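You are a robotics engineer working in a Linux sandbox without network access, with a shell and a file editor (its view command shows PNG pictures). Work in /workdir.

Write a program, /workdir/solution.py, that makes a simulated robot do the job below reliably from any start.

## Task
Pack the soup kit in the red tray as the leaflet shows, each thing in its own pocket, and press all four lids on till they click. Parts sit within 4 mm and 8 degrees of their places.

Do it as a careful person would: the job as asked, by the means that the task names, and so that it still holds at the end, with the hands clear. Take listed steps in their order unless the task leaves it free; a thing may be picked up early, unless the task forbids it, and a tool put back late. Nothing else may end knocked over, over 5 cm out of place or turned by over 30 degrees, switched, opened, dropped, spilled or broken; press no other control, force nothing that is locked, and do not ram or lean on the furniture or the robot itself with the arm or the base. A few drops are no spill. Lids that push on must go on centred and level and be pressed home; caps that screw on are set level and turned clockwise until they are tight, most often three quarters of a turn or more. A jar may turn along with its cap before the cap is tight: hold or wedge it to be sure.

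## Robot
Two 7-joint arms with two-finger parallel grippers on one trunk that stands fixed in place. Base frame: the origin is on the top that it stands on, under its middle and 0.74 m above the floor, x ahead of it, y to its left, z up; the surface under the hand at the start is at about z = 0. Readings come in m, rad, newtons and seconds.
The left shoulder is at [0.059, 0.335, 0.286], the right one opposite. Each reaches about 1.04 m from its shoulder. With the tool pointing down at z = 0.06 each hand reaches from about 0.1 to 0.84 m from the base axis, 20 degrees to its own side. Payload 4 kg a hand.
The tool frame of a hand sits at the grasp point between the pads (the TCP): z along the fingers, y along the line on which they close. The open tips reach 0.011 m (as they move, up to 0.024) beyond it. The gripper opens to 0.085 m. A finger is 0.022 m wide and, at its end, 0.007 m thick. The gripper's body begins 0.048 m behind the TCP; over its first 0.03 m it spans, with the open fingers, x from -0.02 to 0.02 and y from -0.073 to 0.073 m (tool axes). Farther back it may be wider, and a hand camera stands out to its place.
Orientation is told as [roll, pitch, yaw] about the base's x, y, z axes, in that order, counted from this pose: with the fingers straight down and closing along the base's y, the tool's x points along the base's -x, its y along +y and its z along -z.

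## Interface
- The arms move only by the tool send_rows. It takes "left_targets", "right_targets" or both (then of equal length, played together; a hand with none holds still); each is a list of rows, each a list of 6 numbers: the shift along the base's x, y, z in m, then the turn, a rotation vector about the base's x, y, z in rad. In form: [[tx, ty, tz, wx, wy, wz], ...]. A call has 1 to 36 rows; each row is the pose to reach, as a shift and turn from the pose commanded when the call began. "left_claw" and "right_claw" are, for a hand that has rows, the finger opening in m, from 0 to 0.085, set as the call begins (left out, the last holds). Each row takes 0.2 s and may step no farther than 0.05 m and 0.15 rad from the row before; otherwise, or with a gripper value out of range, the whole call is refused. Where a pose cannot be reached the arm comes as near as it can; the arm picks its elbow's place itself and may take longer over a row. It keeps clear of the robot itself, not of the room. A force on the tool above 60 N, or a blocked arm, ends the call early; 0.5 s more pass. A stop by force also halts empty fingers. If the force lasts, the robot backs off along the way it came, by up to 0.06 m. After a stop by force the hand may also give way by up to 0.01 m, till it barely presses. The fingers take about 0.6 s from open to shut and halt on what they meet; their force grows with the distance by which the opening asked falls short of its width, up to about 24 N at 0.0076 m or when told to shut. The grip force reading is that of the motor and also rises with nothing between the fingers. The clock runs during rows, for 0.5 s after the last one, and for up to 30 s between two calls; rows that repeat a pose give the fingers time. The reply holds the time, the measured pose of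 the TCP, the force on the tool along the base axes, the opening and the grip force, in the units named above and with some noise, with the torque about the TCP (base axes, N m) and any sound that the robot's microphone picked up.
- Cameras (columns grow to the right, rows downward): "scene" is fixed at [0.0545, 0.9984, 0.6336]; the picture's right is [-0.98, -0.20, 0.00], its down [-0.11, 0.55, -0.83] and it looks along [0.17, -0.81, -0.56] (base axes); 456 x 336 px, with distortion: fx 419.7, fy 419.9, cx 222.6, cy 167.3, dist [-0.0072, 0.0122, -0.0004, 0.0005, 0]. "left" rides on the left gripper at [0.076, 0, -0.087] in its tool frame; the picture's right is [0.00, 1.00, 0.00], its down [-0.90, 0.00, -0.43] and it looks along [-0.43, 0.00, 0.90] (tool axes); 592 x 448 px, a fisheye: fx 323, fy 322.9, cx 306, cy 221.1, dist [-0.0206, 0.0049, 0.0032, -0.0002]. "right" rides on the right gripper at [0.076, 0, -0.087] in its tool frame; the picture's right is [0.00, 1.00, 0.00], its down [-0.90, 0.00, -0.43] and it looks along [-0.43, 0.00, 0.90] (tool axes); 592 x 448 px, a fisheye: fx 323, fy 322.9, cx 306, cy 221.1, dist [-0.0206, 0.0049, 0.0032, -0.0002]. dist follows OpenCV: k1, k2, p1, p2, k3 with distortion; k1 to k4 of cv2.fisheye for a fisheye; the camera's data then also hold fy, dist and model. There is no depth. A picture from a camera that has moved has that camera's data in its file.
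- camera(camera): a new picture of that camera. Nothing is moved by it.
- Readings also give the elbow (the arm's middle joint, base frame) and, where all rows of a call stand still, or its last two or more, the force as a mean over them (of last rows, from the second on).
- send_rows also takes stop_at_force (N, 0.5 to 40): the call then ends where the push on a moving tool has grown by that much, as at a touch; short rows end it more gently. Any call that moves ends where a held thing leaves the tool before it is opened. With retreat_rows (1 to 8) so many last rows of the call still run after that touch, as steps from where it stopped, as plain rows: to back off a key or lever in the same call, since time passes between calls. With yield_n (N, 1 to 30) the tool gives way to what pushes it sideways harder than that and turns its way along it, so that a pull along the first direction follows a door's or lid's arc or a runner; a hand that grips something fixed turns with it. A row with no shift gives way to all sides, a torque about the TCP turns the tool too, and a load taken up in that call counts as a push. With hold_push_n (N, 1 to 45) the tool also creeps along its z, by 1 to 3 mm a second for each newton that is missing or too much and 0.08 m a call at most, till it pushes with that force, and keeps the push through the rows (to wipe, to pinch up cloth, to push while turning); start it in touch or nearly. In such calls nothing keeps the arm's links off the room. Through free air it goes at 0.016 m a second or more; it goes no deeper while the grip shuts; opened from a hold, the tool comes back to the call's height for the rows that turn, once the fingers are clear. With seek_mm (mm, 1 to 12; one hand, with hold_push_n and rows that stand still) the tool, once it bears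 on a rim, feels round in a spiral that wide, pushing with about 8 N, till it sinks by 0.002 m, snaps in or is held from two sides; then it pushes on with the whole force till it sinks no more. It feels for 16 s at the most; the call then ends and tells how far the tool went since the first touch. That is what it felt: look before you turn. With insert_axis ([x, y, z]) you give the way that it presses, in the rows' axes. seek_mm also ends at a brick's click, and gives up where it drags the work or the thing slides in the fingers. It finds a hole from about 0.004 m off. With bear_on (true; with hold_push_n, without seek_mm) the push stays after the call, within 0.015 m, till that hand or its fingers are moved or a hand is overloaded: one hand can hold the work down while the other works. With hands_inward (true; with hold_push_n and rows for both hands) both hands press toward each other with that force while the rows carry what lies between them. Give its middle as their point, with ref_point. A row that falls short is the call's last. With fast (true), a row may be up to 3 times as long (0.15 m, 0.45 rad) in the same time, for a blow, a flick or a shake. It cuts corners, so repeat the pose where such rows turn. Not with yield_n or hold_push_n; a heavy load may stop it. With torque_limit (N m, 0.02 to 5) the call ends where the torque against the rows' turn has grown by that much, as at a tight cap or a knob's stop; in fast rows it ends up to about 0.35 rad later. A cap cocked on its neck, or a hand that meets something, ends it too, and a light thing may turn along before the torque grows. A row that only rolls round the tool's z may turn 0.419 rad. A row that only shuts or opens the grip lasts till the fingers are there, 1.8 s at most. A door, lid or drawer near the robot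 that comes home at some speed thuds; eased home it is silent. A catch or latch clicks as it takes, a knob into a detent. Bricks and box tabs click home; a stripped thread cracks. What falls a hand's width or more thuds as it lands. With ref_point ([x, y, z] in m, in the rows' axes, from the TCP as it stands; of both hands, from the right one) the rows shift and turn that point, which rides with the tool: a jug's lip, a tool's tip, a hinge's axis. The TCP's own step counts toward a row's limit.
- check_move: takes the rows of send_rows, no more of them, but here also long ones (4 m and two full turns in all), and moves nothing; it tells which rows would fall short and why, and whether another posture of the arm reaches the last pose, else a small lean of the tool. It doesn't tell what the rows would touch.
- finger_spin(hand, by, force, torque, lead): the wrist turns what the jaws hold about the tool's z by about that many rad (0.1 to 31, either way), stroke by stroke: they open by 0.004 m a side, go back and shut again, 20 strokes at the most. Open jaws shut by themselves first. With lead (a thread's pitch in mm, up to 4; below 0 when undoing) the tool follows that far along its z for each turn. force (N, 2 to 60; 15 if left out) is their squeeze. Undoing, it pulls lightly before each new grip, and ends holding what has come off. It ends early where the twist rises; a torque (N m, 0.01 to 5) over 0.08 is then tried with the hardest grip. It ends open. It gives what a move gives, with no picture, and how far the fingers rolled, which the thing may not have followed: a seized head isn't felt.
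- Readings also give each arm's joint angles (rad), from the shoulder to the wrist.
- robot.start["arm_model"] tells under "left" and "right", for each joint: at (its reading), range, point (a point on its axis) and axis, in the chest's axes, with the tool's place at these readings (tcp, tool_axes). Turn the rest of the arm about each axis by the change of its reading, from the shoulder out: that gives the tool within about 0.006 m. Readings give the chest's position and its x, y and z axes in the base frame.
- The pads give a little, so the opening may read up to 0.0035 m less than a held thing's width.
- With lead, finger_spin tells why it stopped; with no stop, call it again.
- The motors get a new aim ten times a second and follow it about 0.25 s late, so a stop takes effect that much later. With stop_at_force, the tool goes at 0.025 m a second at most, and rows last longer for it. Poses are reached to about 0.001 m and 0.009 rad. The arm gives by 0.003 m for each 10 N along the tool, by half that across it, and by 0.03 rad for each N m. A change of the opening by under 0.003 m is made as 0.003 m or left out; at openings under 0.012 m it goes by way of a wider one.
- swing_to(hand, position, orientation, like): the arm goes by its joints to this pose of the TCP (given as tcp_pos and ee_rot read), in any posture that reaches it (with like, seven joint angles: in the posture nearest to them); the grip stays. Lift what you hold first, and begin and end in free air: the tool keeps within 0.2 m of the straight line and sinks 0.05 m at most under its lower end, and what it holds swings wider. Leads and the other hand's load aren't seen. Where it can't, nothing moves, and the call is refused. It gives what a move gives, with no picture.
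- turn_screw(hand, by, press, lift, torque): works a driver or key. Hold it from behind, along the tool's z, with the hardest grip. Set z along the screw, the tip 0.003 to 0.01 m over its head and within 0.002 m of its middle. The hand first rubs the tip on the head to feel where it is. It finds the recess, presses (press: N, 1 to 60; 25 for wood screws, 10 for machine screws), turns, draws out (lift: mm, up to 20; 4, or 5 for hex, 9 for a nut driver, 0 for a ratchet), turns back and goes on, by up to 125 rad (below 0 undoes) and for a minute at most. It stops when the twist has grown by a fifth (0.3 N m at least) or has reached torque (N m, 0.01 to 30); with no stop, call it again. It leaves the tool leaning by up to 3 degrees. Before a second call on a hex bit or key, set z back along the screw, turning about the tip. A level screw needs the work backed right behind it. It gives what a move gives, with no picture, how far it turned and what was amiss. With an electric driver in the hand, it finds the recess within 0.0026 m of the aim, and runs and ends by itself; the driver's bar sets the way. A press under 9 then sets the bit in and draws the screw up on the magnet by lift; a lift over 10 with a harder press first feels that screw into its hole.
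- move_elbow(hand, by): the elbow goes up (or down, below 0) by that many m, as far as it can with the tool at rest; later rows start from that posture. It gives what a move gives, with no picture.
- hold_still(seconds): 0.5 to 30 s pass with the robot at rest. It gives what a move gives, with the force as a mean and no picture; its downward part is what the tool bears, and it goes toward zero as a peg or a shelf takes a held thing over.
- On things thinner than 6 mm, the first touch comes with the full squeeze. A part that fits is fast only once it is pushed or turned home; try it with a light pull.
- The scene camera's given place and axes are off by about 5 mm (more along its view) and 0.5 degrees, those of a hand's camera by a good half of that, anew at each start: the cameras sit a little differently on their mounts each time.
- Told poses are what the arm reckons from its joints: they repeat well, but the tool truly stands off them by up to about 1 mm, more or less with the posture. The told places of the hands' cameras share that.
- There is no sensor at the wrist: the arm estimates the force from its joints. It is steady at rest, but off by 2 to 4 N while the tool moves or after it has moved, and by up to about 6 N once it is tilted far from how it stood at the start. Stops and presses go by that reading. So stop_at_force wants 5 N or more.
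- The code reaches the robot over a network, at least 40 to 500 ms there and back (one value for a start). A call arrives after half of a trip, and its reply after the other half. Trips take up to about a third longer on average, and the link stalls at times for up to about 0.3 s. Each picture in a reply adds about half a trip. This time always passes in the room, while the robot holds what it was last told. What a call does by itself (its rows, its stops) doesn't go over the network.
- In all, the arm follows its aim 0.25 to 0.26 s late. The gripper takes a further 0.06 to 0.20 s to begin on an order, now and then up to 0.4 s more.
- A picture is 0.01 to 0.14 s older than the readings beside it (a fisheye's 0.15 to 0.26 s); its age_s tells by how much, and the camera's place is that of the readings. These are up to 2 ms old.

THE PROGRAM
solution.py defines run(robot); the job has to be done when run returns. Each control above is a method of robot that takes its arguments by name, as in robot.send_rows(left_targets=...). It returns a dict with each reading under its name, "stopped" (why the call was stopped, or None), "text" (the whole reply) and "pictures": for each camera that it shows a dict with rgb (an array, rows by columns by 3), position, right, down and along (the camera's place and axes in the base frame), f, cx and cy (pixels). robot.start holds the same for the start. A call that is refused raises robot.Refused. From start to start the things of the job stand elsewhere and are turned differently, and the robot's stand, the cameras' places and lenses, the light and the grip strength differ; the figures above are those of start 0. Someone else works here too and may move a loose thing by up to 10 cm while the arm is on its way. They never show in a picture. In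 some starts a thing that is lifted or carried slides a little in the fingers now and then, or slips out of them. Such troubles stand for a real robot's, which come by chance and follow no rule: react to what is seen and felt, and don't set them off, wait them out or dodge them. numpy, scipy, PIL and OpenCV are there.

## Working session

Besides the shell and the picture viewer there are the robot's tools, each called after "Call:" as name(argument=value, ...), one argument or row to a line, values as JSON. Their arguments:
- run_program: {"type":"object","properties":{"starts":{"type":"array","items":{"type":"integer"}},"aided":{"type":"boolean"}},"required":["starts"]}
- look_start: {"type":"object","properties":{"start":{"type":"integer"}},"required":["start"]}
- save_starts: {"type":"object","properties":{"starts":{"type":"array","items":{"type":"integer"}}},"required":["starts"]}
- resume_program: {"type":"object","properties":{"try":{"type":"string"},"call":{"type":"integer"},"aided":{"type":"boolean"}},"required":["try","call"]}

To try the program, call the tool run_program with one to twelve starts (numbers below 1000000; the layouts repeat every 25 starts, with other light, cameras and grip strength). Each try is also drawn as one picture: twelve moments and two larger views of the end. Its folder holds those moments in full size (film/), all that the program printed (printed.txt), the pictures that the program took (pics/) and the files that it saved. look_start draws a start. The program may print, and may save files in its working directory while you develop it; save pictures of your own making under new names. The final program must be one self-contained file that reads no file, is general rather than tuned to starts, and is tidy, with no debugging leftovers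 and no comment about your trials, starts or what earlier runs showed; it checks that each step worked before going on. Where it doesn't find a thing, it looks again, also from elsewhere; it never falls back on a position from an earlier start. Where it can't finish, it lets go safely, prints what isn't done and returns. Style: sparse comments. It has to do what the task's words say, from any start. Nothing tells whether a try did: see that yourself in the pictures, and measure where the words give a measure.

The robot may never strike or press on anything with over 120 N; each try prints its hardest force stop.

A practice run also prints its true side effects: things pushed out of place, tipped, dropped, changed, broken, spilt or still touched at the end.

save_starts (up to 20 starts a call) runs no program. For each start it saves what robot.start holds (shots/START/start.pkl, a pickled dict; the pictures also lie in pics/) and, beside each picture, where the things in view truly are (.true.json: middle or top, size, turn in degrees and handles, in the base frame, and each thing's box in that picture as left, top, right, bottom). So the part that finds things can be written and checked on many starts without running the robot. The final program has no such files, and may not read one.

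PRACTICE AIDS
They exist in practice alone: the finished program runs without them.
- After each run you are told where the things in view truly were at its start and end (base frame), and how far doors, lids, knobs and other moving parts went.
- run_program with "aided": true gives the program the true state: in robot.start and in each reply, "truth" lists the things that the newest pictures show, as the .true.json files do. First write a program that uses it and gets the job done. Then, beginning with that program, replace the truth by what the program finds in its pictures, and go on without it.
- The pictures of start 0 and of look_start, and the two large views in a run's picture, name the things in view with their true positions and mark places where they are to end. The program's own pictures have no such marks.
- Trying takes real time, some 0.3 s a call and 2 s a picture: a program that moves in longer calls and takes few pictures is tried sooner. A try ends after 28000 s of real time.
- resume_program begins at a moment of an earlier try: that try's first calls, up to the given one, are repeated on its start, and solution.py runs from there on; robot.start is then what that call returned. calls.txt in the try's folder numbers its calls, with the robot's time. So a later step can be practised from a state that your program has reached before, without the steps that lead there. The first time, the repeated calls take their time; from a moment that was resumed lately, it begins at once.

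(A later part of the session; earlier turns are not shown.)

```bash
cd /workdir; wc -l src/*; cat src/a_base.py src/b_hand.py
```

```text
  313 src/a_base.py
  129 src/b_hand.py
  203 src/c_things.py
  285 src/d_world.py
  196 src/e_plan.py
  464 src/f_job.py
 1590 total
"""Packs the soup kit into the red tray in the leaflet's order and presses the four lids on."""
from dataclasses import dataclass, replace
from functools import lru_cache
from itertools import product

import cv2
import numpy as np
from scipy.ndimage import binary_fill_holes, distance_transform_edt, map_coordinates, maximum_filter
from scipy.optimize import least_squares
from scipy.spatial.transform import Rotation

PI = np.pi
UP = np.array([0.0, 0.0, 1.0])
DOWN_TOOL = np.diag([-1.0, 1.0, -1.0])


def turn(vector):
    return Rotation.from_rotvec(vector).as_matrix()


def yawed(angle):
    return turn(np.multiply.outer(angle, UP))


def pitched(angle):
    return turn(np.multiply.outer(angle, [0.0, 1.0, 0.0]))


def tool_axes(yaw, pitch=0.0):
    return yawed(yaw) @ pitched(pitch) @ DOWN_TOOL


def dot(a, b):
    return np.einsum("...i,...i", a, b)


def length(v):
    return np.sqrt(dot(v, v))


def unit(v):
    return v / (length(v)[..., None] + 1e-12)


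def wrap(angle, period=2 * PI):
    return (angle + period / 2) % period - period / 2


def heading(axes):
    return np.arctan2(axes[..., 1, 0], axes[..., 0, 0])


def depth_in(points, middle, yaw, half):
    """How far points lie inside a level rectangle."""
    x, y, c, s = points[..., 0] - middle[0], points[..., 1] - middle[1], np.cos(yaw), np.sin(yaw)
    return np.minimum(half[0] - abs(c * x + s * y), half[1] - abs(c * y - s * x))


def ring(count):
    a = np.arange(count) * 2 * PI / count
    return np.c_[np.cos(a), np.sin(a), np.zeros(count)]


# ---------------------------------------------------------------- the gripper

CAMERA_AT = np.array([0.076, 0.0, -0.087])


def tip_reach(opening):
    return min(0.024, np.sqrt(0.05715 ** 2 - (opening / 2 - 0.0049) ** 2) - 0.032)


def box_points(lo, hi, step):
    axes = [np.linspace(a, b, int(np.ceil((b - a) / step)) + 1) for a, b in zip(lo, hi)]
    p = np.stack(np.meshgrid(*axes), -1).reshape(-1, 3)
    return p[(np.isclose(p, lo) | np.isclose(p, hi)).any(1)]


@lru_cache(None)
def finger_parts(opening_mm):
    """Surface points of the fingers' parts, in the tool frame."""
    half, tip = opening_mm / 2000, tip_reach(opening_mm / 1000)

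    def link(a, b):
        ends = np.linspace([0, *a], [0, *b], 7)
        return (ends[:, None] + box_points([-0.019, -0.006, -0.006], [0.019, 0.006, 0.006], 0.013)).reshape(-1, 3)

    parts = [box_points([-0.011, half, tip - 0.038], [0.011, half + 0.0075, tip], 0.0045),
             box_points([-0.0075, half + 0.0075, tip - 0.042], [0.0075, half + 0.014, tip - 0.006], 0.004),
             link((half + 0.007, tip - 0.046), (0.013, -0.078)),
             link((half + 0.026, tip - 0.052), (0.060 + half * 0.15, tip - 0.099))]
    return parts + [p * [1, -1, 1] for p in parts]


@lru_cache(None)
def fingers(*openings):
    return np.vstack([part for opening in openings for part in finger_parts(round(opening * 1000))])


PALM = box_points([-0.02, -0.04, -0.095], [0.02, 0.04, -0.048], 0.014)
BODY = np.vstack([PALM,
                  box_points([-0.057, -0.026, -0.116], [-0.03, 0.026, -0.074], 0.014),
                  box_points([0.06, -0.022, -0.115], [0.1, 0.022, -0.078], 0.014),
                  box_points([0.04, -0.046, -0.162], [0.09, 0.046, -0.138], 0.024),
                  *[ring(16) * 0.042 - UP * z for z in np.arange(0.095, 0.36, 0.035)]])


# ---------------------------------------------------------------- pictures


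MAT_COLOUR = np.array([85.0, 120.0, 96.0])
SLOPE_UNIT = 1 / 8192
OPPONENTS = np.array([[1 / 3, 1, 0.5], [1 / 3, -1, 0.5], [1 / 3, 0, -1]], np.float32)


def sample(image, uv):
    flat = uv.reshape(-1, 2).astype(np.float32)
    rows = np.resize(flat, (-(-len(flat) // 1024), 1024, 2))
    out = cv2.remap(image, rows, None, cv2.INTER_LINEAR).reshape(-1, *image.shape[2:])
    return out[:len(flat)].reshape(uv.shape[:-1] + image.shape[2:]).astype(np.float32)


def tones(rgb):
    """Brightness, red against green and yellow against blue, on a log scale."""
    return np.log(rgb + 25) @ OPPONENTS


class View:
    """A hand camera's picture, white-balanced on the mat, with the fingers masked out."""

    def __init__(self, picture, hand, tray):
        self.hand, self.tray = hand, tray
        self.told_pos = np.array(picture["position"], float)
        self.told_axes = Rotation.from_matrix([picture[k] for k in ("right", "down", "along")]).as_matrix()
        self.focal = np.array([picture["f"], picture["fy"]])
        self.centre = np.array([picture["cx"], picture["cy"]])
        self.dist = np.r_[np.array(picture["dist"])[3::-1], 1.0]
        self.mount(hand.mount)

        rgb = cv2.GaussianBlur(picture["rgb"].astype(np.float32), (0, 0), 0.8)
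        r, g, b = np.moveaxis(rgb, 2, 0)
        mat = rgb[(g > 1.3 * r) & (g > 1.12 * b) & (b > 0.85 * r) & (g > 45)]
        if len(mat) > 15000:
            hand.gain = MAT_COLOUR / np.median(mat, 0)
        rgb *= hand.gain
        self.rgb = cv2.convertScaleAbs(rgb)
        soft = cv2.GaussianBlur(rgb, (0, 0), 0.6) @ OPPONENTS * np.float32([1, 2.5, 2.5])
        light = cv2.GaussianBlur(soft[..., 0], (0, 0), 8)[..., None] + 25
        self.slope = [np.int16(cv2.Sobel(soft, cv2.CV_32F, *d, scale=1 / 8) / light / SLOPE_UNIT) for d in ((1, 0), (0, 1))]

        hidden = np.zeros(rgb.shape[:2], np.uint8)
        for part in finger_parts(round(hand.opening * 1000)) + [PALM]:
            uv = self.project(hand.pos + part @ hand.axes.T)
            cv2.fillConvexPoly(hidden, cv2.convexHull(uv.astype(np.int32)), 1)
        v, u = np.indices(hidden.shape)
        hidden[np.hypot(u - self.centre[0], v - self.centre[1]) > 325] = 1
        hidden[[0, -1]] = hidden[:, [0, -1]] = 1
        self.free = 1 - cv2.dilate(hidden, np.ones((7, 7)))

    def mount(self, error):
        self.pos = self.told_pos + error[:3] @ self.told_axes
        self.axes = turn(error[3:6]) @ self.told_axes

    def project(self, points):
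        q = (points - self.pos) @ self.axes.T
        r = np.sqrt(q[..., 0] ** 2 + q[..., 1] ** 2) + 1e-9
        angle = np.arctan2(r, q[..., 2])
        return q[..., :2] * (angle * np.polyval(self.dist, angle ** 2) / r)[..., None] * self.focal + self.centre

    def across(self, points, tangents):
        """Pixels of edge points, and the edges' normals in the picture."""
        uv = self.project(points)
        t = unit(self.project(points + 0.0005 * tangents) - uv)
        return uv, np.stack([-t[..., 1], t[..., 0]], -1)

    def sees(self, points, uv):
        """Which points are in the picture and hidden neither by the fingers nor by the tray's walls."""
        free = sample(self.free, uv) > 0
        if self.tray is None:
            return free
        ray = self.pos - points
        at_rim = points + ray * np.maximum((RIM - points[..., 2:]) / ray[..., 2:], 0)
        inside = depth_in(np.array([points, at_rim]), self.tray[:2], self.tray[2], TRAY_HALF) > 0
        return free & (inside[0] == inside[1])

    def colours(self, points):
        uv = self.project(points)
        return sample(self.rgb, uv), self.sees(points, uv)


def steepness(view, points):
    ray = view.pos - points
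    return (ray[..., 2] ** 2 / dot(ray, ray)) ** 5 / ray[..., 2] ** 2


class Grid:
    """A level raster over the work area."""

    def __init__(self, lo, hi, step):
        self.lo, self.step = np.array(lo, float), step
        self.xy = np.stack(np.meshgrid(*[np.arange(a, b, step) for a, b in zip(lo, hi)], indexing="ij"), -1)

    def at(self, z):
        return np.dstack([self.xy, np.broadcast_to(z, self.xy.shape[:2])])

    def mosaic(self, views, z):
        """Mean colours at height z, steep near views counting most, and where any view reaches."""
        points = self.at(z)
        total, weight = np.zeros(points.shape), np.zeros(points.shape[:2])
        for view in views:
            rgb, free = view.colours(points)
            w = free * steepness(view, points)
            total += rgb * w[..., None]
            weight += w
        return (total / (weight[..., None] + 1e-9)).astype(np.float32), weight > 0.1

    def patches(self, mask):
        count, labels = cv2.connectedComponents(mask.astype(np.uint8))
        return [self.xy[labels == k] for k in range(1, count)]


AREA = Grid((0.02, -0.54), (0.72, 0.8), 0.002)


def rectangle(xy):
    """Middle, heading of the short side, and (short, long) size of the smallest rectangle round points."""
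    middle, size, degrees = cv2.minAreaRect((xy * 1000).astype(np.float32))
    yaw = np.radians(degrees) + (PI / 2 if size[0] > size[1] else 0)
    return np.array(middle) / 1000, wrap(yaw, PI), np.sort(size) / 1000


def disc(size):
    return cv2.getStructuringElement(cv2.MORPH_ELLIPSE, (size, size))


def opened(mask, size):
    return cv2.morphologyEx(mask.astype(np.uint8), cv2.MORPH_OPEN, disc(size))


def closed(mask, size):
    return cv2.morphologyEx(mask.astype(np.uint8), cv2.MORPH_CLOSE, disc(size))


# ---------------------------------------------------------------- the tray

MAT_TOP = 0.010
FLOOR, POCKET_TOP, RIM = MAT_TOP + 0.003, MAT_TOP + 0.011, MAT_TOP + 0.041
TRAY_HALF = np.array([0.085, 0.110])
WALL = 0.002


def placed(local, pose):
    return local @ yawed(pose[2]).T + [pose[0], pose[1], 0.0]


def tray_outline(view, pose, span):
    """Finds the rim's outer edge near where pose puts it: (tray points, pixels, normals, share found)."""
    eye = (view.pos - [pose[0], pose[1], 0]) @ yawed(pose[2])
    local, tangents = [], []
    for out in ring(4).round():
        along = np.cross(UP, out)
        reach, extent = abs(out[:2]) @ TRAY_HALF, abs(along[:2]) @ TRAY_HALF - 0.008
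        if eye @ out < reach - 0.02:  # a wall seen edge-on is too thin to measure
            local.append(out * reach + UP * RIM + np.linspace(-extent, extent, 50)[:, None] * along)
            tangents.append(np.tile(along, (50, 1)))
    local, tangents = np.vstack(local), np.vstack(tangents) @ yawed(pose[2]).T
    uv, normal = view.across(placed(local, pose), tangents)
    steps = np.arange(-span, span + 0.1, 0.25)
    line = uv[:, None] + steps[:, None] * normal[:, None]
    rgb = sample(view.rgb, line)
    profile = rgb @ [1, -1.6, 0]
    fall = profile[:, :-4] - profile[:, 4:]
    peak = fall.argmax(1)
    w = np.clip(fall - fall.max(1, keepdims=True) / 2, 0, None) * (abs(np.arange(fall.shape[1]) - peak[:, None]) < 12)
    offset = w @ steps[2:-2] / (w.sum(1) + 1e-9)
    free = sample(view.free, line).all(1)
    found = free & (rgb[:, 0, 0] > rgb[:, 0, 1] + 6) & (profile[:, -1] < np.minimum(profile[:, 0] - 35, -30))
    return local[found], (uv + offset[:, None] * normal)[found], normal[found], found.sum() / max(free.sum(), 40)


def fit_tray(views, pose, calibrate=False):
    """Refines the tray's pose, and with calibrate the mount of the views' camera. None if it isn't there."""
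    hand = views[0].hand
    start = np.r_[pose, hand.mount]
    x, free = start.copy(), len(start) if calibrate else 3

    def misses(head):
        full = np.r_[head, x[free:]]
        out = [(full - start)[:3] * 60, full[3:9] * 100, full[9:] * 10]
        for view, (local, uv, normal, _) in zip(views, outlines):
            if calibrate:
                view.mount(full[3:])
            out.append(((view.project(placed(local, full[:3])) - uv) * normal).sum(1) + full[9])
        return np.concatenate(out)

    for span in (22, 12, 6, 5):
        outlines = [tray_outline(view, x[:3], span) for view in views]
        x[:free] = least_squares(misses, x[:free], loss="soft_l1", f_scale=0.3, x_scale=0.001).x
    if max(o[3] for o in outlines) < 0.5 or np.median(abs(misses(x[:free])[10:])) > 1.2:
        return None
    hand.mount = x[3:]
    return x[:3]


def find_tray(views):
    rgb, seen = AREA.mosaic(views, RIM - 0.015)
    best, pose = 0.82, None
    for xy in AREA.patches(opened(binary_fill_holes(closed(seen & (rgb[..., 0] > 1.9 * rgb[..., 1]), 5)), 9)):
        middle, yaw, size = rectangle(xy)
        filled = len(xy) * AREA.step ** 2 / size.prod()
        if (abs(size - 2 * TRAY_HALF) < 0.035).all() and filled > best:
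            best, pose = filled, np.r_[middle, yaw]
    return pose
# ---------------------------------------------------------------- the arms

SHOULDER = np.array([0.06, 0.33, 0.2858])
UPPER_ARM, FOREARM, WRIST = 0.4208, 0.3143, 0.3095
JOINT_LOW = np.array([-3.05, -2.19, -3.05, 0.26, -3.05, -2.04, -3.05])
JOINT_HIGH = np.array([3.05, 2.19, 3.05, 2.49, 3.05, 2.04, 3.05])


class Trouble(Exception):
    """A step did not go as planned."""


class Hand:
    def __init__(self, robot, name):
        self.robot, self.name, self.side = robot, name, 1 if name == "left" else -1
        self.shoulder = SHOULDER * [1, self.side, 1]
        self.mount, self.gain = np.zeros(7), np.ones(3)
        self.clicked = False
        self.read(robot.start)

    def read(self, reply):
        keys = "tcp_pos", "ee_rot", "force", "joint angles", "opening", "finger_force"
        self.pos, rpy, self.force, self.joints, self.opening, self.pinch = (np.array(reply[f"{self.name}_{key}"]) for key in keys)
        self.axes = Rotation.from_euler("xyz", rpy).as_matrix() @ DOWN_TOOL
        self.clicked |= "snap" in reply["text"]
        return reply

    def posture(self, pos, axes):
        """Joint angles with the elbow up."""
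        wrist = pos - WRIST * axes[:, 2] - self.shoulder
        azimuth = np.arctan2(wrist[1], wrist[0])
        bend = np.arccos(np.clip((wrist @ wrist - UPPER_ARM ** 2 - FOREARM ** 2) / (2 * UPPER_ARM * FOREARM), -1, 1))
        lean = (np.arctan2(np.hypot(*wrist[:2]), wrist[2])
                - np.arctan2(FOREARM * np.sin(bend), UPPER_ARM + FOREARM * np.cos(bend)))
        a, b, c = Rotation.from_matrix((yawed(azimuth) @ pitched(lean + bend)).T @ axes @ yawed(PI)).as_euler("ZYZ")
        if abs(a) > PI / 2:
            a, b, c = wrap(a + PI), -b, wrap(c + PI)
        return np.array([-self.side * azimuth, lean, 0, bend, self.side * a, b, self.side * c])

    def slack(self, pos, axes):
        """How far the joints stay from their limits, the wrist from lying straight and the arm from the other one."""
        joints = self.posture(pos, axes)
        reach, other = (pos - WRIST * axes[:, 2] - self.shoulder)[:2], self.shoulder[:2] * [0, -2]
        apart = length(other - reach * np.clip(other @ reach / (reach @ reach), 0, 1))
        return min(np.min(joints - JOINT_LOW), np.min(JOINT_HIGH - joints), joints[5] - 0.2, 4 * (apart - 0.105))

    def way(self, start, end, step, turn_step=0.11):
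        """Poses from start to end, turning the way round that the wrist's range allows."""
        ends = []
        for pos, axes in (start, end):
            side = np.cross(-UP, axes[:, 2])
            lean = unit(side) * np.arctan2(length(side), -axes[2, 2])
            joints = self.posture(pos, axes)
            rough = -self.side * (joints[0] + joints[6]) - PI
            ends.append(np.r_[pos, lean, rough + wrap(heading(turn(-lean) @ axes @ DOWN_TOOL) - rough)])
        d = ends[1] - ends[0]
        x = np.linspace(*ends, int(2 + max(length(d[:3]) / step, (length(d[3:6]) + abs(d[6])) / turn_step)))[1:]
        return x[:, :3], turn(x[:, 3:6]) @ yawed(x[:, 6]) @ DOWN_TOOL

    def send(self, rows, claw=None, **options):
        """Plays rows and tells whether a touch ended them."""
        options[f"{self.name}_targets"] = rows.tolist()
        if claw is not None:
            options[f"{self.name}_claw"] = float(claw)
        stopped = self.read(self.robot.send_rows(**options))["stopped"]
        if stopped and rows.any() and "as much as was asked" not in stopped:
            raise Trouble(stopped)
        return bool(stopped)

    def move(self, pos, axes=None, step=0.025, **options):
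        """Goes to a pose and tells whether it got through without a touch."""
        end = pos, self.axes if axes is None else axes
        for _ in range(8):
            places, turns = self.way((self.pos, self.axes), end, step)
            rows = np.c_[places[:24] - self.pos, Rotation.from_matrix(turns[:24] @ self.axes.T).as_rotvec()]
            touched = self.send(np.vstack([rows, rows[-1]]), **options)
            if touched or len(places) <= 24:
                break
        return not touched

    def glide(self, pos, axes):
        """Goes straight there by the shortest turn, whichever way the tool points."""
        whole = np.r_[pos - self.pos, Rotation.from_matrix(axes @ self.axes.T).as_rotvec()]
        self.send(np.linspace(0, whole, 24))

    def settle(self, pos, axes, tolerance=0.0005):
        for _ in range(6):
            if length((self.pos - pos) * [1, 1, 0.4]) < tolerance and abs(heading(self.axes @ axes.T)) < 0.005:
                break
            self.move(pos, axes, step=0.005)

    def lower(self, pos, axes, step=0.002):
        """Feels its way to pos and tells whether it got there. A stop only counts when it repeats."""
        for attempt in range(6):
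            before = self.pos
            if self.move(pos, axes, step, stop_at_force=6) or attempt and length(self.pos - before) < 0.001:
                break
        return self.pos[2] - pos[2] < 0.0015

    def pause(self):
        self.send(np.zeros((1, 6)))

    def grip(self, opening):
        self.send(np.zeros((5, 6)), claw=opening)

    def clasp(self, force, narrowest):
        """Shuts by the smallest steps that the gripper makes, till the pads press with this force."""
        for step in (0.0022, 0.0026, 0.0028, 0.0028):
            self.grip(self.opening - step)
            readings = [self.pinch]
            for _ in range(2):
                self.pause()
                readings.append(self.pinch)
            self.pinch = np.mean(readings)
            if self.pinch > force or self.opening < narrowest:
                break

    def swing(self, pos, axes):
        orientation = Rotation.from_matrix(axes @ DOWN_TOOL).as_euler("xyz").tolist()
        self.read(self.robot.swing_to(hand=self.name, position=pos.tolist(), orientation=orientation,
                                      like=self.posture(pos, axes).tolist()))

    def raise_elbow(self):
        if abs(self.joints[2]) > 0.3:
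            self.read(self.robot.move_elbow(hand=self.name, by=0.2))

    def look(self, tray=None):
        self.pause()
        return View(self.robot.camera(camera=self.name)["pictures"][self.name], self, tray)
```

```bash
cd /workdir; cat src/f_job.py
```

```text
# ---------------------------------------------------------------- the job

# Camera place, quarter turns and pitch of the pictures that cover the table.
SURVEY = {"right": [((0.40, -0.20), 3), ((0.24, -0.12), 3), ((0.24, 0.14), 3), ((0.36, 0.22), 1), ((0.22, 0.06), 1),
                    ((0.25, -0.18), 1), ((0.32, -0.36), 1)],
          "left": [((0.36, 0.28), 3), ((0.33, 0.50), 3), ((0.46, 0.50), 1), ((0.33, 0.42), 1)]}
PARKED = {"left": (np.array([0.33, 0.54, 0.30]), tool_axes(-PI / 2, 0.1)), "right": (np.array([0.40, -0.40, 0.30]), tool_axes(PI))}
NOTHING = np.zeros((0, 3))
LIMIT = 12


class Packer:
    def __init__(self, robot):
        self.robot = robot
        self.left, self.right = Hand(robot, "left"), Hand(robot, "right")
        self.hand = self.left
        self.world, self.held, self.packed = None, None, set()
        self.taken, self.failed, self.misses, self.circled = None, [], [], []

    # moving

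    def hands(self):
        return [self.hand, self.left if self.hand is self.right else self.right]

    def load(self):
        return self.held.points() if self.held else NOTHING

    def travel(self, pos, axes, hand=None):
        hand = hand or self.hand
        for stop in plan_route(self.world, hand, pos, axes, self.load() if hand is self.hand else NOTHING):
            if length(stop[0] - hand.pos) > 0.002 or angle_between(stop[1], hand.axes) > 0.02:
                hand.move(*stop, step=0.02 if self.held else 0.035)
                hand.raise_elbow()
        if length(pos - hand.pos) > 0.003:
            hand.move(pos, axes)
        if length(pos - hand.pos) > 0.006:
            raise Trouble("the arm falls short of its aim")

    def use(self, hand):
        if hand is not self.hand:
            self.travel(*PARKED[self.hand.name])
            self.hand = hand

    def above(self, pos, axes, along=UP):
        """The pose drawn back till hand and load clear the tray's rim."""
        points = np.vstack([fingers(float(self.hand.opening)), self.load()])
        return pos + along * max(CARRY - pos[2] - np.min(points @ axes[2]), 0.025) / along[2]

    # looking

    def look_at(self, target, toward=UP, like=None):
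        like = self.hand.axes if like is None else like
        self.travel(*plan_look(self.world, self.hand, target, toward, like, self.load()))
        return self.hand.look(self.world.tray)

    def overview(self, hand, shift):
        views = []
        for xy, quarters in SURVEY[hand.name]:
            axes = tool_axes(-quarters * PI / 2, 0.25)
            hand.swing(np.r_[xy, 0.32] + shift - axes @ CAMERA_AT, axes)
            views.append(hand.look())
        return views

    def calibrate(self, hand, tray):
        """Finds how the camera sits on the hand from pictures of the tray all round."""
        views = []
        for k in range(4):
            axes = tool_axes(-PI / 2 * (k + (hand is self.left)))
            for back, side, z in ((0.06, 0.0, 0.19), (0.12, 0.08 * (-1) ** k, 0.30)):
                pos = np.r_[min(tray[0], 0.39), tray[1], z] + axes @ ([back, side, 0] - CAMERA_AT)
                hand.swing(pos, axes)
                views.append(hand.look())
        if not hand.mount.any() and fit_tray(views, tray, calibrate=True) is None:
            raise Trouble("the tray was lost from sight")
        return views

    def survey(self, shift):
        """Looks over the whole table with both hands and finds everything afresh."""
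        if self.world:
            self.travel(*PARKED[self.hand.name])
        for hand in (self.left, self.right):
            hand.grip(0.085)
        self.left.swing(*PARKED["left"])
        views, tray = [self.left.look()], None
        for hand in (self.right, self.left):
            self.hand = hand
            if hand is self.right:
                views += self.overview(hand, shift)
                tray = find_tray(views)
                if tray is None and self.world:
                    tray = self.world.tray
                if tray is None:
                    raise Trouble("the tray is not in sight")
            if hand is self.right or not hand.mount.any():
                views += self.calibrate(hand, tray)
            if hand is self.left:
                views += self.overview(hand, shift)
            else:
                hand.swing(*PARKED[hand.name])
        for view in views:
            view.mount(view.hand.mount)
        tray = fit_tray(views[1:], tray)
        if tray is None:
            raise Trouble("the tray is not in sight")
        for view in views:
            view.tray = tray
        world = World(views, tray, self.packed)
        world.loose = world.find_handle(views, AREA)
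        kinds = [POCKETS[index][0] for index in self.missing()[:-1]]
        world.loose += world.detect(views, AREA, kinds, world.lumps(views), self.misses)
        self.world = world
        for index, thing in product(self.missing()[:-1], world.loose):
            seat = world.seats[index]
            in_place = length(thing.pos - seat.pos) < 0.003 and angle_between(alike(thing), seat.axes).min() < 0.135
            if thing.kind is seat.kind and thing.kind is not POT_LID and in_place:
                world.loose.remove(thing)
                self.packed.add(index)

    def missing(self):
        return [index for index in range(len(POCKETS)) if index not in self.packed]

    def track_tray(self, views):
        tray = fit_tray(views, self.world.tray)
        if tray is None:
            raise Trouble("the tray has moved")
        self.world.set_tray(tray)

    def locate(self, thing, like):
        """Measures a loose thing from straight above, and from the sides if it may not lie flat."""
        world = self.world
        views = [self.look_at(thing.pos, like=like)]
        if thing.kind is HANDLE:
            found = world.judge(thing, views, (3, 3, 0, 0, 0, 3))
        else:
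            uneven = thing.tilt > 0.1 or np.ptp(world.ground(thing.pos + ring(12) * 0.028)) > 0.005
            at_tray = world.in_tray(thing.pos) > -0.03
            if uneven and thing.kind.form != "ball" or at_tray:
                out = thing.axes[:, 2]
                sides = ring(4 if thing.tilt > 0.8 else 2) @ yawed(np.arctan2(out[1], out[0])).T
                views += [self.look_at(thing.pos, unit(UP + 0.75 * side)) for side in sides]
            found = world.identify(thing.kind, thing.pos, views)
            if at_tray:
                found = max(found, world.rummage(thing.kind, thing.pos, views), key=by_score)
        if found.score < (0.15 if thing.kind.patches else 0.25):
            raise Trouble(f"the {thing.kind.name} is not where it was")
        thing.pos, thing.axes, thing.score = found.pos, found.axes, found.score
        world.note_strays(views[0], thing.pos)

    def confirm(self, thing):
        view = self.hand.look(self.world.tray)
        seen = fit(thing, [view], (2, 2, 0, 0, 0, 0))
        if seen.score < 0.15 or length(seen.pos - thing.pos) > 0.005:
            raise Trouble(f"the {thing.kind.name} has moved")
        return view

    def check_stance(self, ball):
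        """Finds how a ball lies, and tells whether that could be seen."""
        world, hand, views = self.world, self.hand, []
        self.circled.append(ball.kind)
        orbit = plan_orbit(world, hand, ball, ball.pos)
        if not orbit:
            return False
        hand.grip(0.085)
        self.approach(ball, *orbit[0])
        for pos, axes in plan_orbit(world, hand, ball, ball.pos):  # afresh, as the approach may have shown strays
            (hand.move if angle_between(axes, hand.axes) < 0.3 else self.travel)(pos, axes)
            views.append(self.confirm(ball))
        hand.move(self.above(hand.pos, hand.axes), step=0.008)
        if views:
            ball.axes = stance(ball, views)
        return bool(views)

    def inspect(self, index):
        world = self.world
        inward = unit(np.r_[world.tray[:2] - world.seats[index].pos[:2], 0])
        views = [self.look_at(world.seats[index].pos, toward) for toward in (UP, unit(UP + 0.45 * inward))]
        self.track_tray(views)
        self.check_pocket(index, views, 0.003)

    def inspect_all(self):
        """Checks all the food once more before the tray is shut."""
        world, views = self.world, []
        indices = sorted(self.packed)[6:]
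        for pos in (world.seats[index].pos for index in indices):
            if all(unit(view.pos - pos)[2] < 0.93 for view in world.best_views(views, pos)):
                views.append(self.look_at(pos))
        self.track_tray(views)
        for index in indices:
            self.check_pocket(index, world.best_views(views, world.seats[index].pos, 3), 0.004)

    def check_pocket(self, index, views, tolerance):
        """Counts the pocket as packed, or a thing that sits badly in it as loose again."""
        world, seat = self.world, self.world.seats[index]
        kind = seat.kind
        lean, spin = 5 * (kind.form != "ball"), 3 * (kind is TOFU)
        flat = fit(seat, views, (2, 2, 0, 0, 0, spin))
        free = fit(flat, views, (1.5, 1.5, 3, lean, lean, spin))
        off = length(flat.pos - seat.pos)
        self.packed.discard(index)
        if free.score - 0.6 * colour_miss(free, views) < 0.3:
            raise Trouble(f"the {kind.name} is not in its pocket")
        if free.score > flat.score + 0.1:
            world.loose.append(free)
        elif off > 0.005 or off > tolerance and plan_transfer(world, self.hands(), flat, seat_options(world, index), [0], [])[1]:
            world.loose.append(flat)
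        else:
            self.packed.add(index)
        return flat

    def check_hold(self, view):
        hand, grasp = self.hand, self.held
        expected = Thing(grasp.kind, hand.pos + hand.axes @ grasp.offset, hand.axes @ grasp.axes.T)
        seen = fit(expected, [view], (0, 0, 3, 0, 0, 0))
        if seen.score < 0.28:
            raise Trouble(f"the {grasp.kind.name} is not where it was in the fingers")
        if length(seen.pos - expected.pos) > 0.0042:
            grasp.offset = (seen.pos - hand.pos) @ hand.axes
            raise Trouble(f"the {grasp.kind.name} has slid in the fingers")

    # handling

    def plan(self, thing, index, hands, known=True):
        """A grasp that takes the thing to its pocket, or else one that stands it upright on the mat first."""
        world, kind = self.world, thing.kind
        if known and thing.tilt < 0.1 and not (kind is POT_LID and world.in_tray(thing.pos) > -0.02):
            cost, grasp, pick = plan_transfer(world, hands, thing, seat_options(world, index), [0], self.failed)
            if grasp and pose_cost(world, grasp.hand, *pick, fingers(kind.width), thing) < 3:
                return grasp, pick, True
        pitches = [0, 12, -12, 24, -24, 34, -34, 45, -45] + [56, -56, 70, -70, 90, -90, 112, -112, 135, -135] * int(thing.tilt > 0.7)
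        cost, grasp, pick = plan_transfer(world, hands, thing, spare_options(world, self.hands(), thing), pitches, self.failed)
        return grasp, pick, False

    def drag(self, thing):
        """Draws a thing out of a corner of the tray, with the shut fingertips on its top."""
        world, hand = self.world, self.hand
        inward = unit(np.r_[world.tray[:2] - thing.pos[:2], 0])
        pos = thing.pos + tip_reach(0.0) * UP
        options = [(angle_between(axes, hand.axes), axes) for axes in yawed(SPINS) @ DOWN_TOOL]
        best = cheapest(options, lambda axes: pose_cost(world, hand, pos + 0.004 * UP, axes, fingers(0.0), thing))[1]
        if best:
            hand.grip(0.0)
            self.travel(self.above(pos, best[0]), best[0])
            hand.lower(pos, best[0], 0.001)
            hand.move(hand.pos + 0.002 * UP)
            hand.move(hand.pos + 0.025 * inward, step=0.003, stop_at_force=8)
            hand.move(self.above(hand.pos, hand.axes), step=0.005)

    def close_on(self, kind):
        """Lids are gripped hard, to be pressed on; food is held as lightly as will do."""
        hand = self.hand
        if kind in SEAT_HEIGHT:
            hand.grip(0.0)
        elif kind.form == "round" and not kind.soft:
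            hand.grip(kind.width - 0.006)
        else:
            hand.grip(kind.width + (0.0005 if kind.soft else 0.002))
            if hand.opening > kind.width + 0.004:
                raise Trouble(f"the {kind.name} lies askew in the fingers")
            hand.clasp(0.75 if kind.soft else 1.5, kind.width - 0.006)
        if not -0.006 < hand.opening - kind.width < 0.004 or hand.pinch < 0.3:
            raise Trouble(f"the {kind.name} was missed")

    def approach(self, thing, pos, axes):
        """Lowers the open fingers round a thing, after a last look from just above it."""
        world, hand = self.world, self.hand
        hover = self.above(pos, axes, unit(UP - axes[2, 1] * axes[:, 1]))
        self.travel(hover, axes)
        hand.settle(hover, axes)
        world.note_strays(self.confirm(thing), thing.pos)
        tips = pos + fingers(float(hand.opening)) @ axes.T
        if any(distance_to(stray, tips).min() < 0 for stray in world.strays) or not hand.lower(pos, axes):
            raise Trouble(f"something is in the way at the {thing.kind.name}")
        hand.settle(pos, axes, 0.001)

    def pick(self, thing, grasp, pos, axes):
        world, hand, kind = self.world, self.hand, thing.kind
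        hand.grip(spread(kind, world.in_tray(thing.pos) > 0))
        self.approach(thing, pos, axes)
        short = grasp.offset[2] - tip_reach(kind.width) + kind.depths[0] / 1000
        if kind is POT_LID and short > 0.003 and not hand.lower(pos - short * UP, axes, 0.001):
            hand.move(hand.pos + 0.001 * UP, axes)  # among the pockets the fingers get no deeper
        self.close_on(kind)
        world.loose.remove(thing)
        self.held = replace(grasp, offset=(thing.pos - hand.pos) @ hand.axes * [1, 0, 1])
        hand.move(self.above(pos, axes), axes, step=0.008)

    def bring(self, options):
        """Carries the held thing over the best of the options and returns the pose for letting go."""
        pose = plan_put(self.world, self.held, options, self.hand.axes)[1]
        if pose is None:
            raise Trouble(f"there is no room to set the {self.held.kind.name} down")
        hover = self.above(*pose)
        self.travel(hover, pose[1])
        self.hand.settle(hover, pose[1])
        return pose

    def let_go(self):
        hand, kind = self.hand, self.held.kind
        self.held = None
        hand.grip(spread(kind, True))
        hand.move(self.above(hand.pos, hand.axes, unit(UP - hand.axes[2, 1] * hand.axes[:, 1])), step=0.005)

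    def set_aside(self, thing):
        hand, grasp = self.hand, self.held
        if thing.kind is HANDLE:
            pos, axes = self.bring([(0, thing.pos, frame) for frame in alike(thing)])
        else:
            pos, axes = self.bring(spare_options(self.world, self.hands(), thing))
        hand.lower(pos, axes)
        self.world.loose.append(replace(thing, pos=pos + axes @ grasp.offset, axes=axes @ grasp.axes.T))
        self.let_go()

    def aim(self, index):
        """Measures the held thing's place again, with the hand turned as it will be there."""
        world = self.world
        pose = plan_put(world, self.held, seat_options(world, index), self.hand.axes)[1]
        if pose is None:
            raise Trouble(f"there is no room for the {self.held.kind.name}")
        seat = world.seats[index]
        target = seat.pos if seat.kind is POT_LID else np.r_[(seat.pos[:2] + world.tray[:2]) / 2, 0.03]
        view = self.look_at(target, like=pose[1])
        self.check_hold(view)
        if seat.kind is POT_LID:
            pot = fit(world.seats[index - 3], [view], (2.5, 2.5, 0, 0, 0, 0))
            if pot.score < 0.3:
                raise Trouble("the pot has moved")
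            world.set_tray(world.tray + (pot.pos - seat.pos) * [1, 1, 0])
        else:
            self.track_tray([view])
        return seat_options(world, index)

    def turn_over(self):
        """Passes a pot lid to the other hand, which takes it from the far side."""
        giver, taker = self.hands()
        ready = {hand: (np.array([0.40, 0.30 * hand.side, 0.28]), tool_axes(yaw))
                 for hand, yaw in ((giver, -giver.side * PI / 2), (taker, PI))}
        level = {hand: turn([-hand.side * PI / 2, 0, 0]) @ axes for hand, (_, axes) in ready.items()}
        taker.grip(spread(POT_LID, False))
        for hand in ready:
            self.travel(*ready[hand], hand)
        giver.glide(ready[giver][0] * [1, 0, 1], level[giver])
        middle = giver.pos + giver.axes @ self.held.offset
        grasp = Grasp(taker, POT_LID, UP * self.held.offset[2], DOWN_TOOL)
        for back in (0.1, 0.02, 0, 0):
            taker.glide(middle - level[taker] @ (grasp.offset + back * UP), level[taker])
        taker.grip(0.0)
        giver.grip(spread(POT_LID, False))
        self.hand, self.held = taker, grasp
        giver.glide(giver.pos - 0.1 * giver.axes[:, 2], giver.axes)
        for hand in ready:
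            hand.glide(*ready[hand])
        self.travel(*PARKED[giver.name], giver)

    def put_in(self, index):
        hand = self.hand
        pos, axes = self.bring(self.aim(index))
        entry = pos + 0.010 * UP
        if hand.lower(entry, axes):
            hand.settle(entry, axes)
        hand.lower(pos, axes, 0.0015)
        if hand.pos[2] - pos[2] > 0.005:
            raise Trouble(f"the {self.held.kind.name} does not go into its pocket")
        self.let_go()
        self.inspect(index)

    def press_on(self, index):
        """Feels for the place where the lid sinks over the rim, and presses there till it clicks."""
        hand = self.hand
        hand.clicked, touches = False, []
        step = 0.0022 if self.held.kind is HANDLE else 0.0015
        ways = np.vstack([ring(3), 1.7 * ring(3) @ yawed(PI / 6), 2 * ring(3)])
        for k, way in enumerate(step * ways):  # feeling about can push the tray along, so aim afresh
            pos, axes = self.bring(self.aim(index))
            hand.lower(pos + UP * (max(touches, default=0.003) + 0.007), axes)
            for at in pos + np.outer([0, 1, -1] if k < 3 else [1, -1], axes @ way):
                entry = at + UP * (max(touches, default=0.003) + 0.007)
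                hand.move(hand.pos * [1, 1, 0] + UP * entry[2], axes)
                hand.settle(entry, axes, 0.0004)
                hand.lower(at + 0.003 * UP, axes, 0.001)
                touches.append(hand.pos[2] - pos[2])
                if touches[-1] < max(0.0048, max(touches) - 0.0025):
                    for push in np.arange(0.003, 0.0085, 0.001):
                        if hand.clicked or hand.force[2] > 28:
                            break
                        hand.move(np.r_[at[:2], hand.pos[2] - push], axes, step=0.002)
                if hand.clicked:
                    self.packed.add(index)
                    return self.let_go()
            hand.move(self.above(pos, axes), axes, step=0.008)
        if self.held.kind is POT_LID and min(touches) > 0.0048:  # it lies on the rim with its top
            self.turn_over()
        raise Trouble(f"the {self.held.kind.name} does not go on")

    def transfer(self, index):
        world, kind = self.world, POCKETS[index][0]
        if not world.of(kind):
            raise Trouble(f"no {kind.name} is in sight")
        thing = self.taken = min(world.of(kind), key=lambda thing: length(thing.pos[:2] - world.tray[:2]))
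        self.misses.append(thing)
        hands = [hand for hand in self.hands() if kind in FOOTED and plan_orbit(world, hand, thing, thing.pos)]
        doubtful = kind in FOOTED and self.circled.count(kind) < 7 and (hands or viewing_spots(world, self.hands(), thing))
        grasp, pick, direct = self.plan(thing, index, hands or self.hands())
        self.use(grasp.hand if grasp else self.left if thing.pos[1] > 0.1 else self.right)
        self.hand.grip(spread(kind, False))
        self.locate(thing, pick and pick[1])
        grasp, pick, direct = self.plan(thing, index, [self.hand], not doubtful or self.check_stance(thing))
        if grasp is None:
            if world.in_tray(thing.pos) > 0 and not kind.soft and kind is not HANDLE:
                self.drag(thing)
            raise Trouble(f"the {kind.name} is out of reach")
        self.failed.append((self.hand, pick[1]))
        self.pick(thing, grasp, *pick)
        self.misses.clear()
        if not direct:
            self.set_aside(thing)
        elif kind in SEAT_HEIGHT:
            self.press_on(index)
        else:
            self.put_in(index)
        self.failed.clear()

    def recover(self):
        """Sets down what is still held and draws the hand back."""
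        hand = self.hand
        if self.held and hand.opening > self.held.kind.width - 0.008:
            try:
                self.set_aside(self.taken)
            except Trouble as trouble:
                print("Trouble:", trouble)
        self.held = None
        if self.world:
            if hand.pos[2] < 0.085:
                hand.grip(min(hand.opening + 0.005, 0.085))
            hand.move(self.above(hand.pos, hand.axes), step=0.008)

    def work(self):
        known, troubles = False, 0
        for _ in range(80):
            if not self.missing() or troubles > LIMIT:
                break
            try:
                if not known:
                    self.recover()
                    self.survey(0.03 * min(troubles, 1) * ring(5)[2 * troubles % 5] * [0.5, 1, 0])
                    known = True
                if len(self.missing()) == 1 and not self.world.covered():
                    self.inspect_all()
                self.transfer(self.missing()[0])
            except (Trouble, self.robot.Refused) as trouble:
                print("Trouble:", trouble)
                known, troubles = False, troubles + 1
        try:
            self.recover()
            if self.world:
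                self.travel(*PARKED[self.hand.name])
        except (Trouble, self.robot.Refused) as trouble:
            print("Trouble:", trouble)


def run(robot):
    packer = Packer(robot)
    packer.work()
    missing = [POCKETS[index][0].name for index in packer.missing()]
    print("Not done: " + ", ".join(missing) if missing else "The kit is packed and all four lids have clicked.")
```

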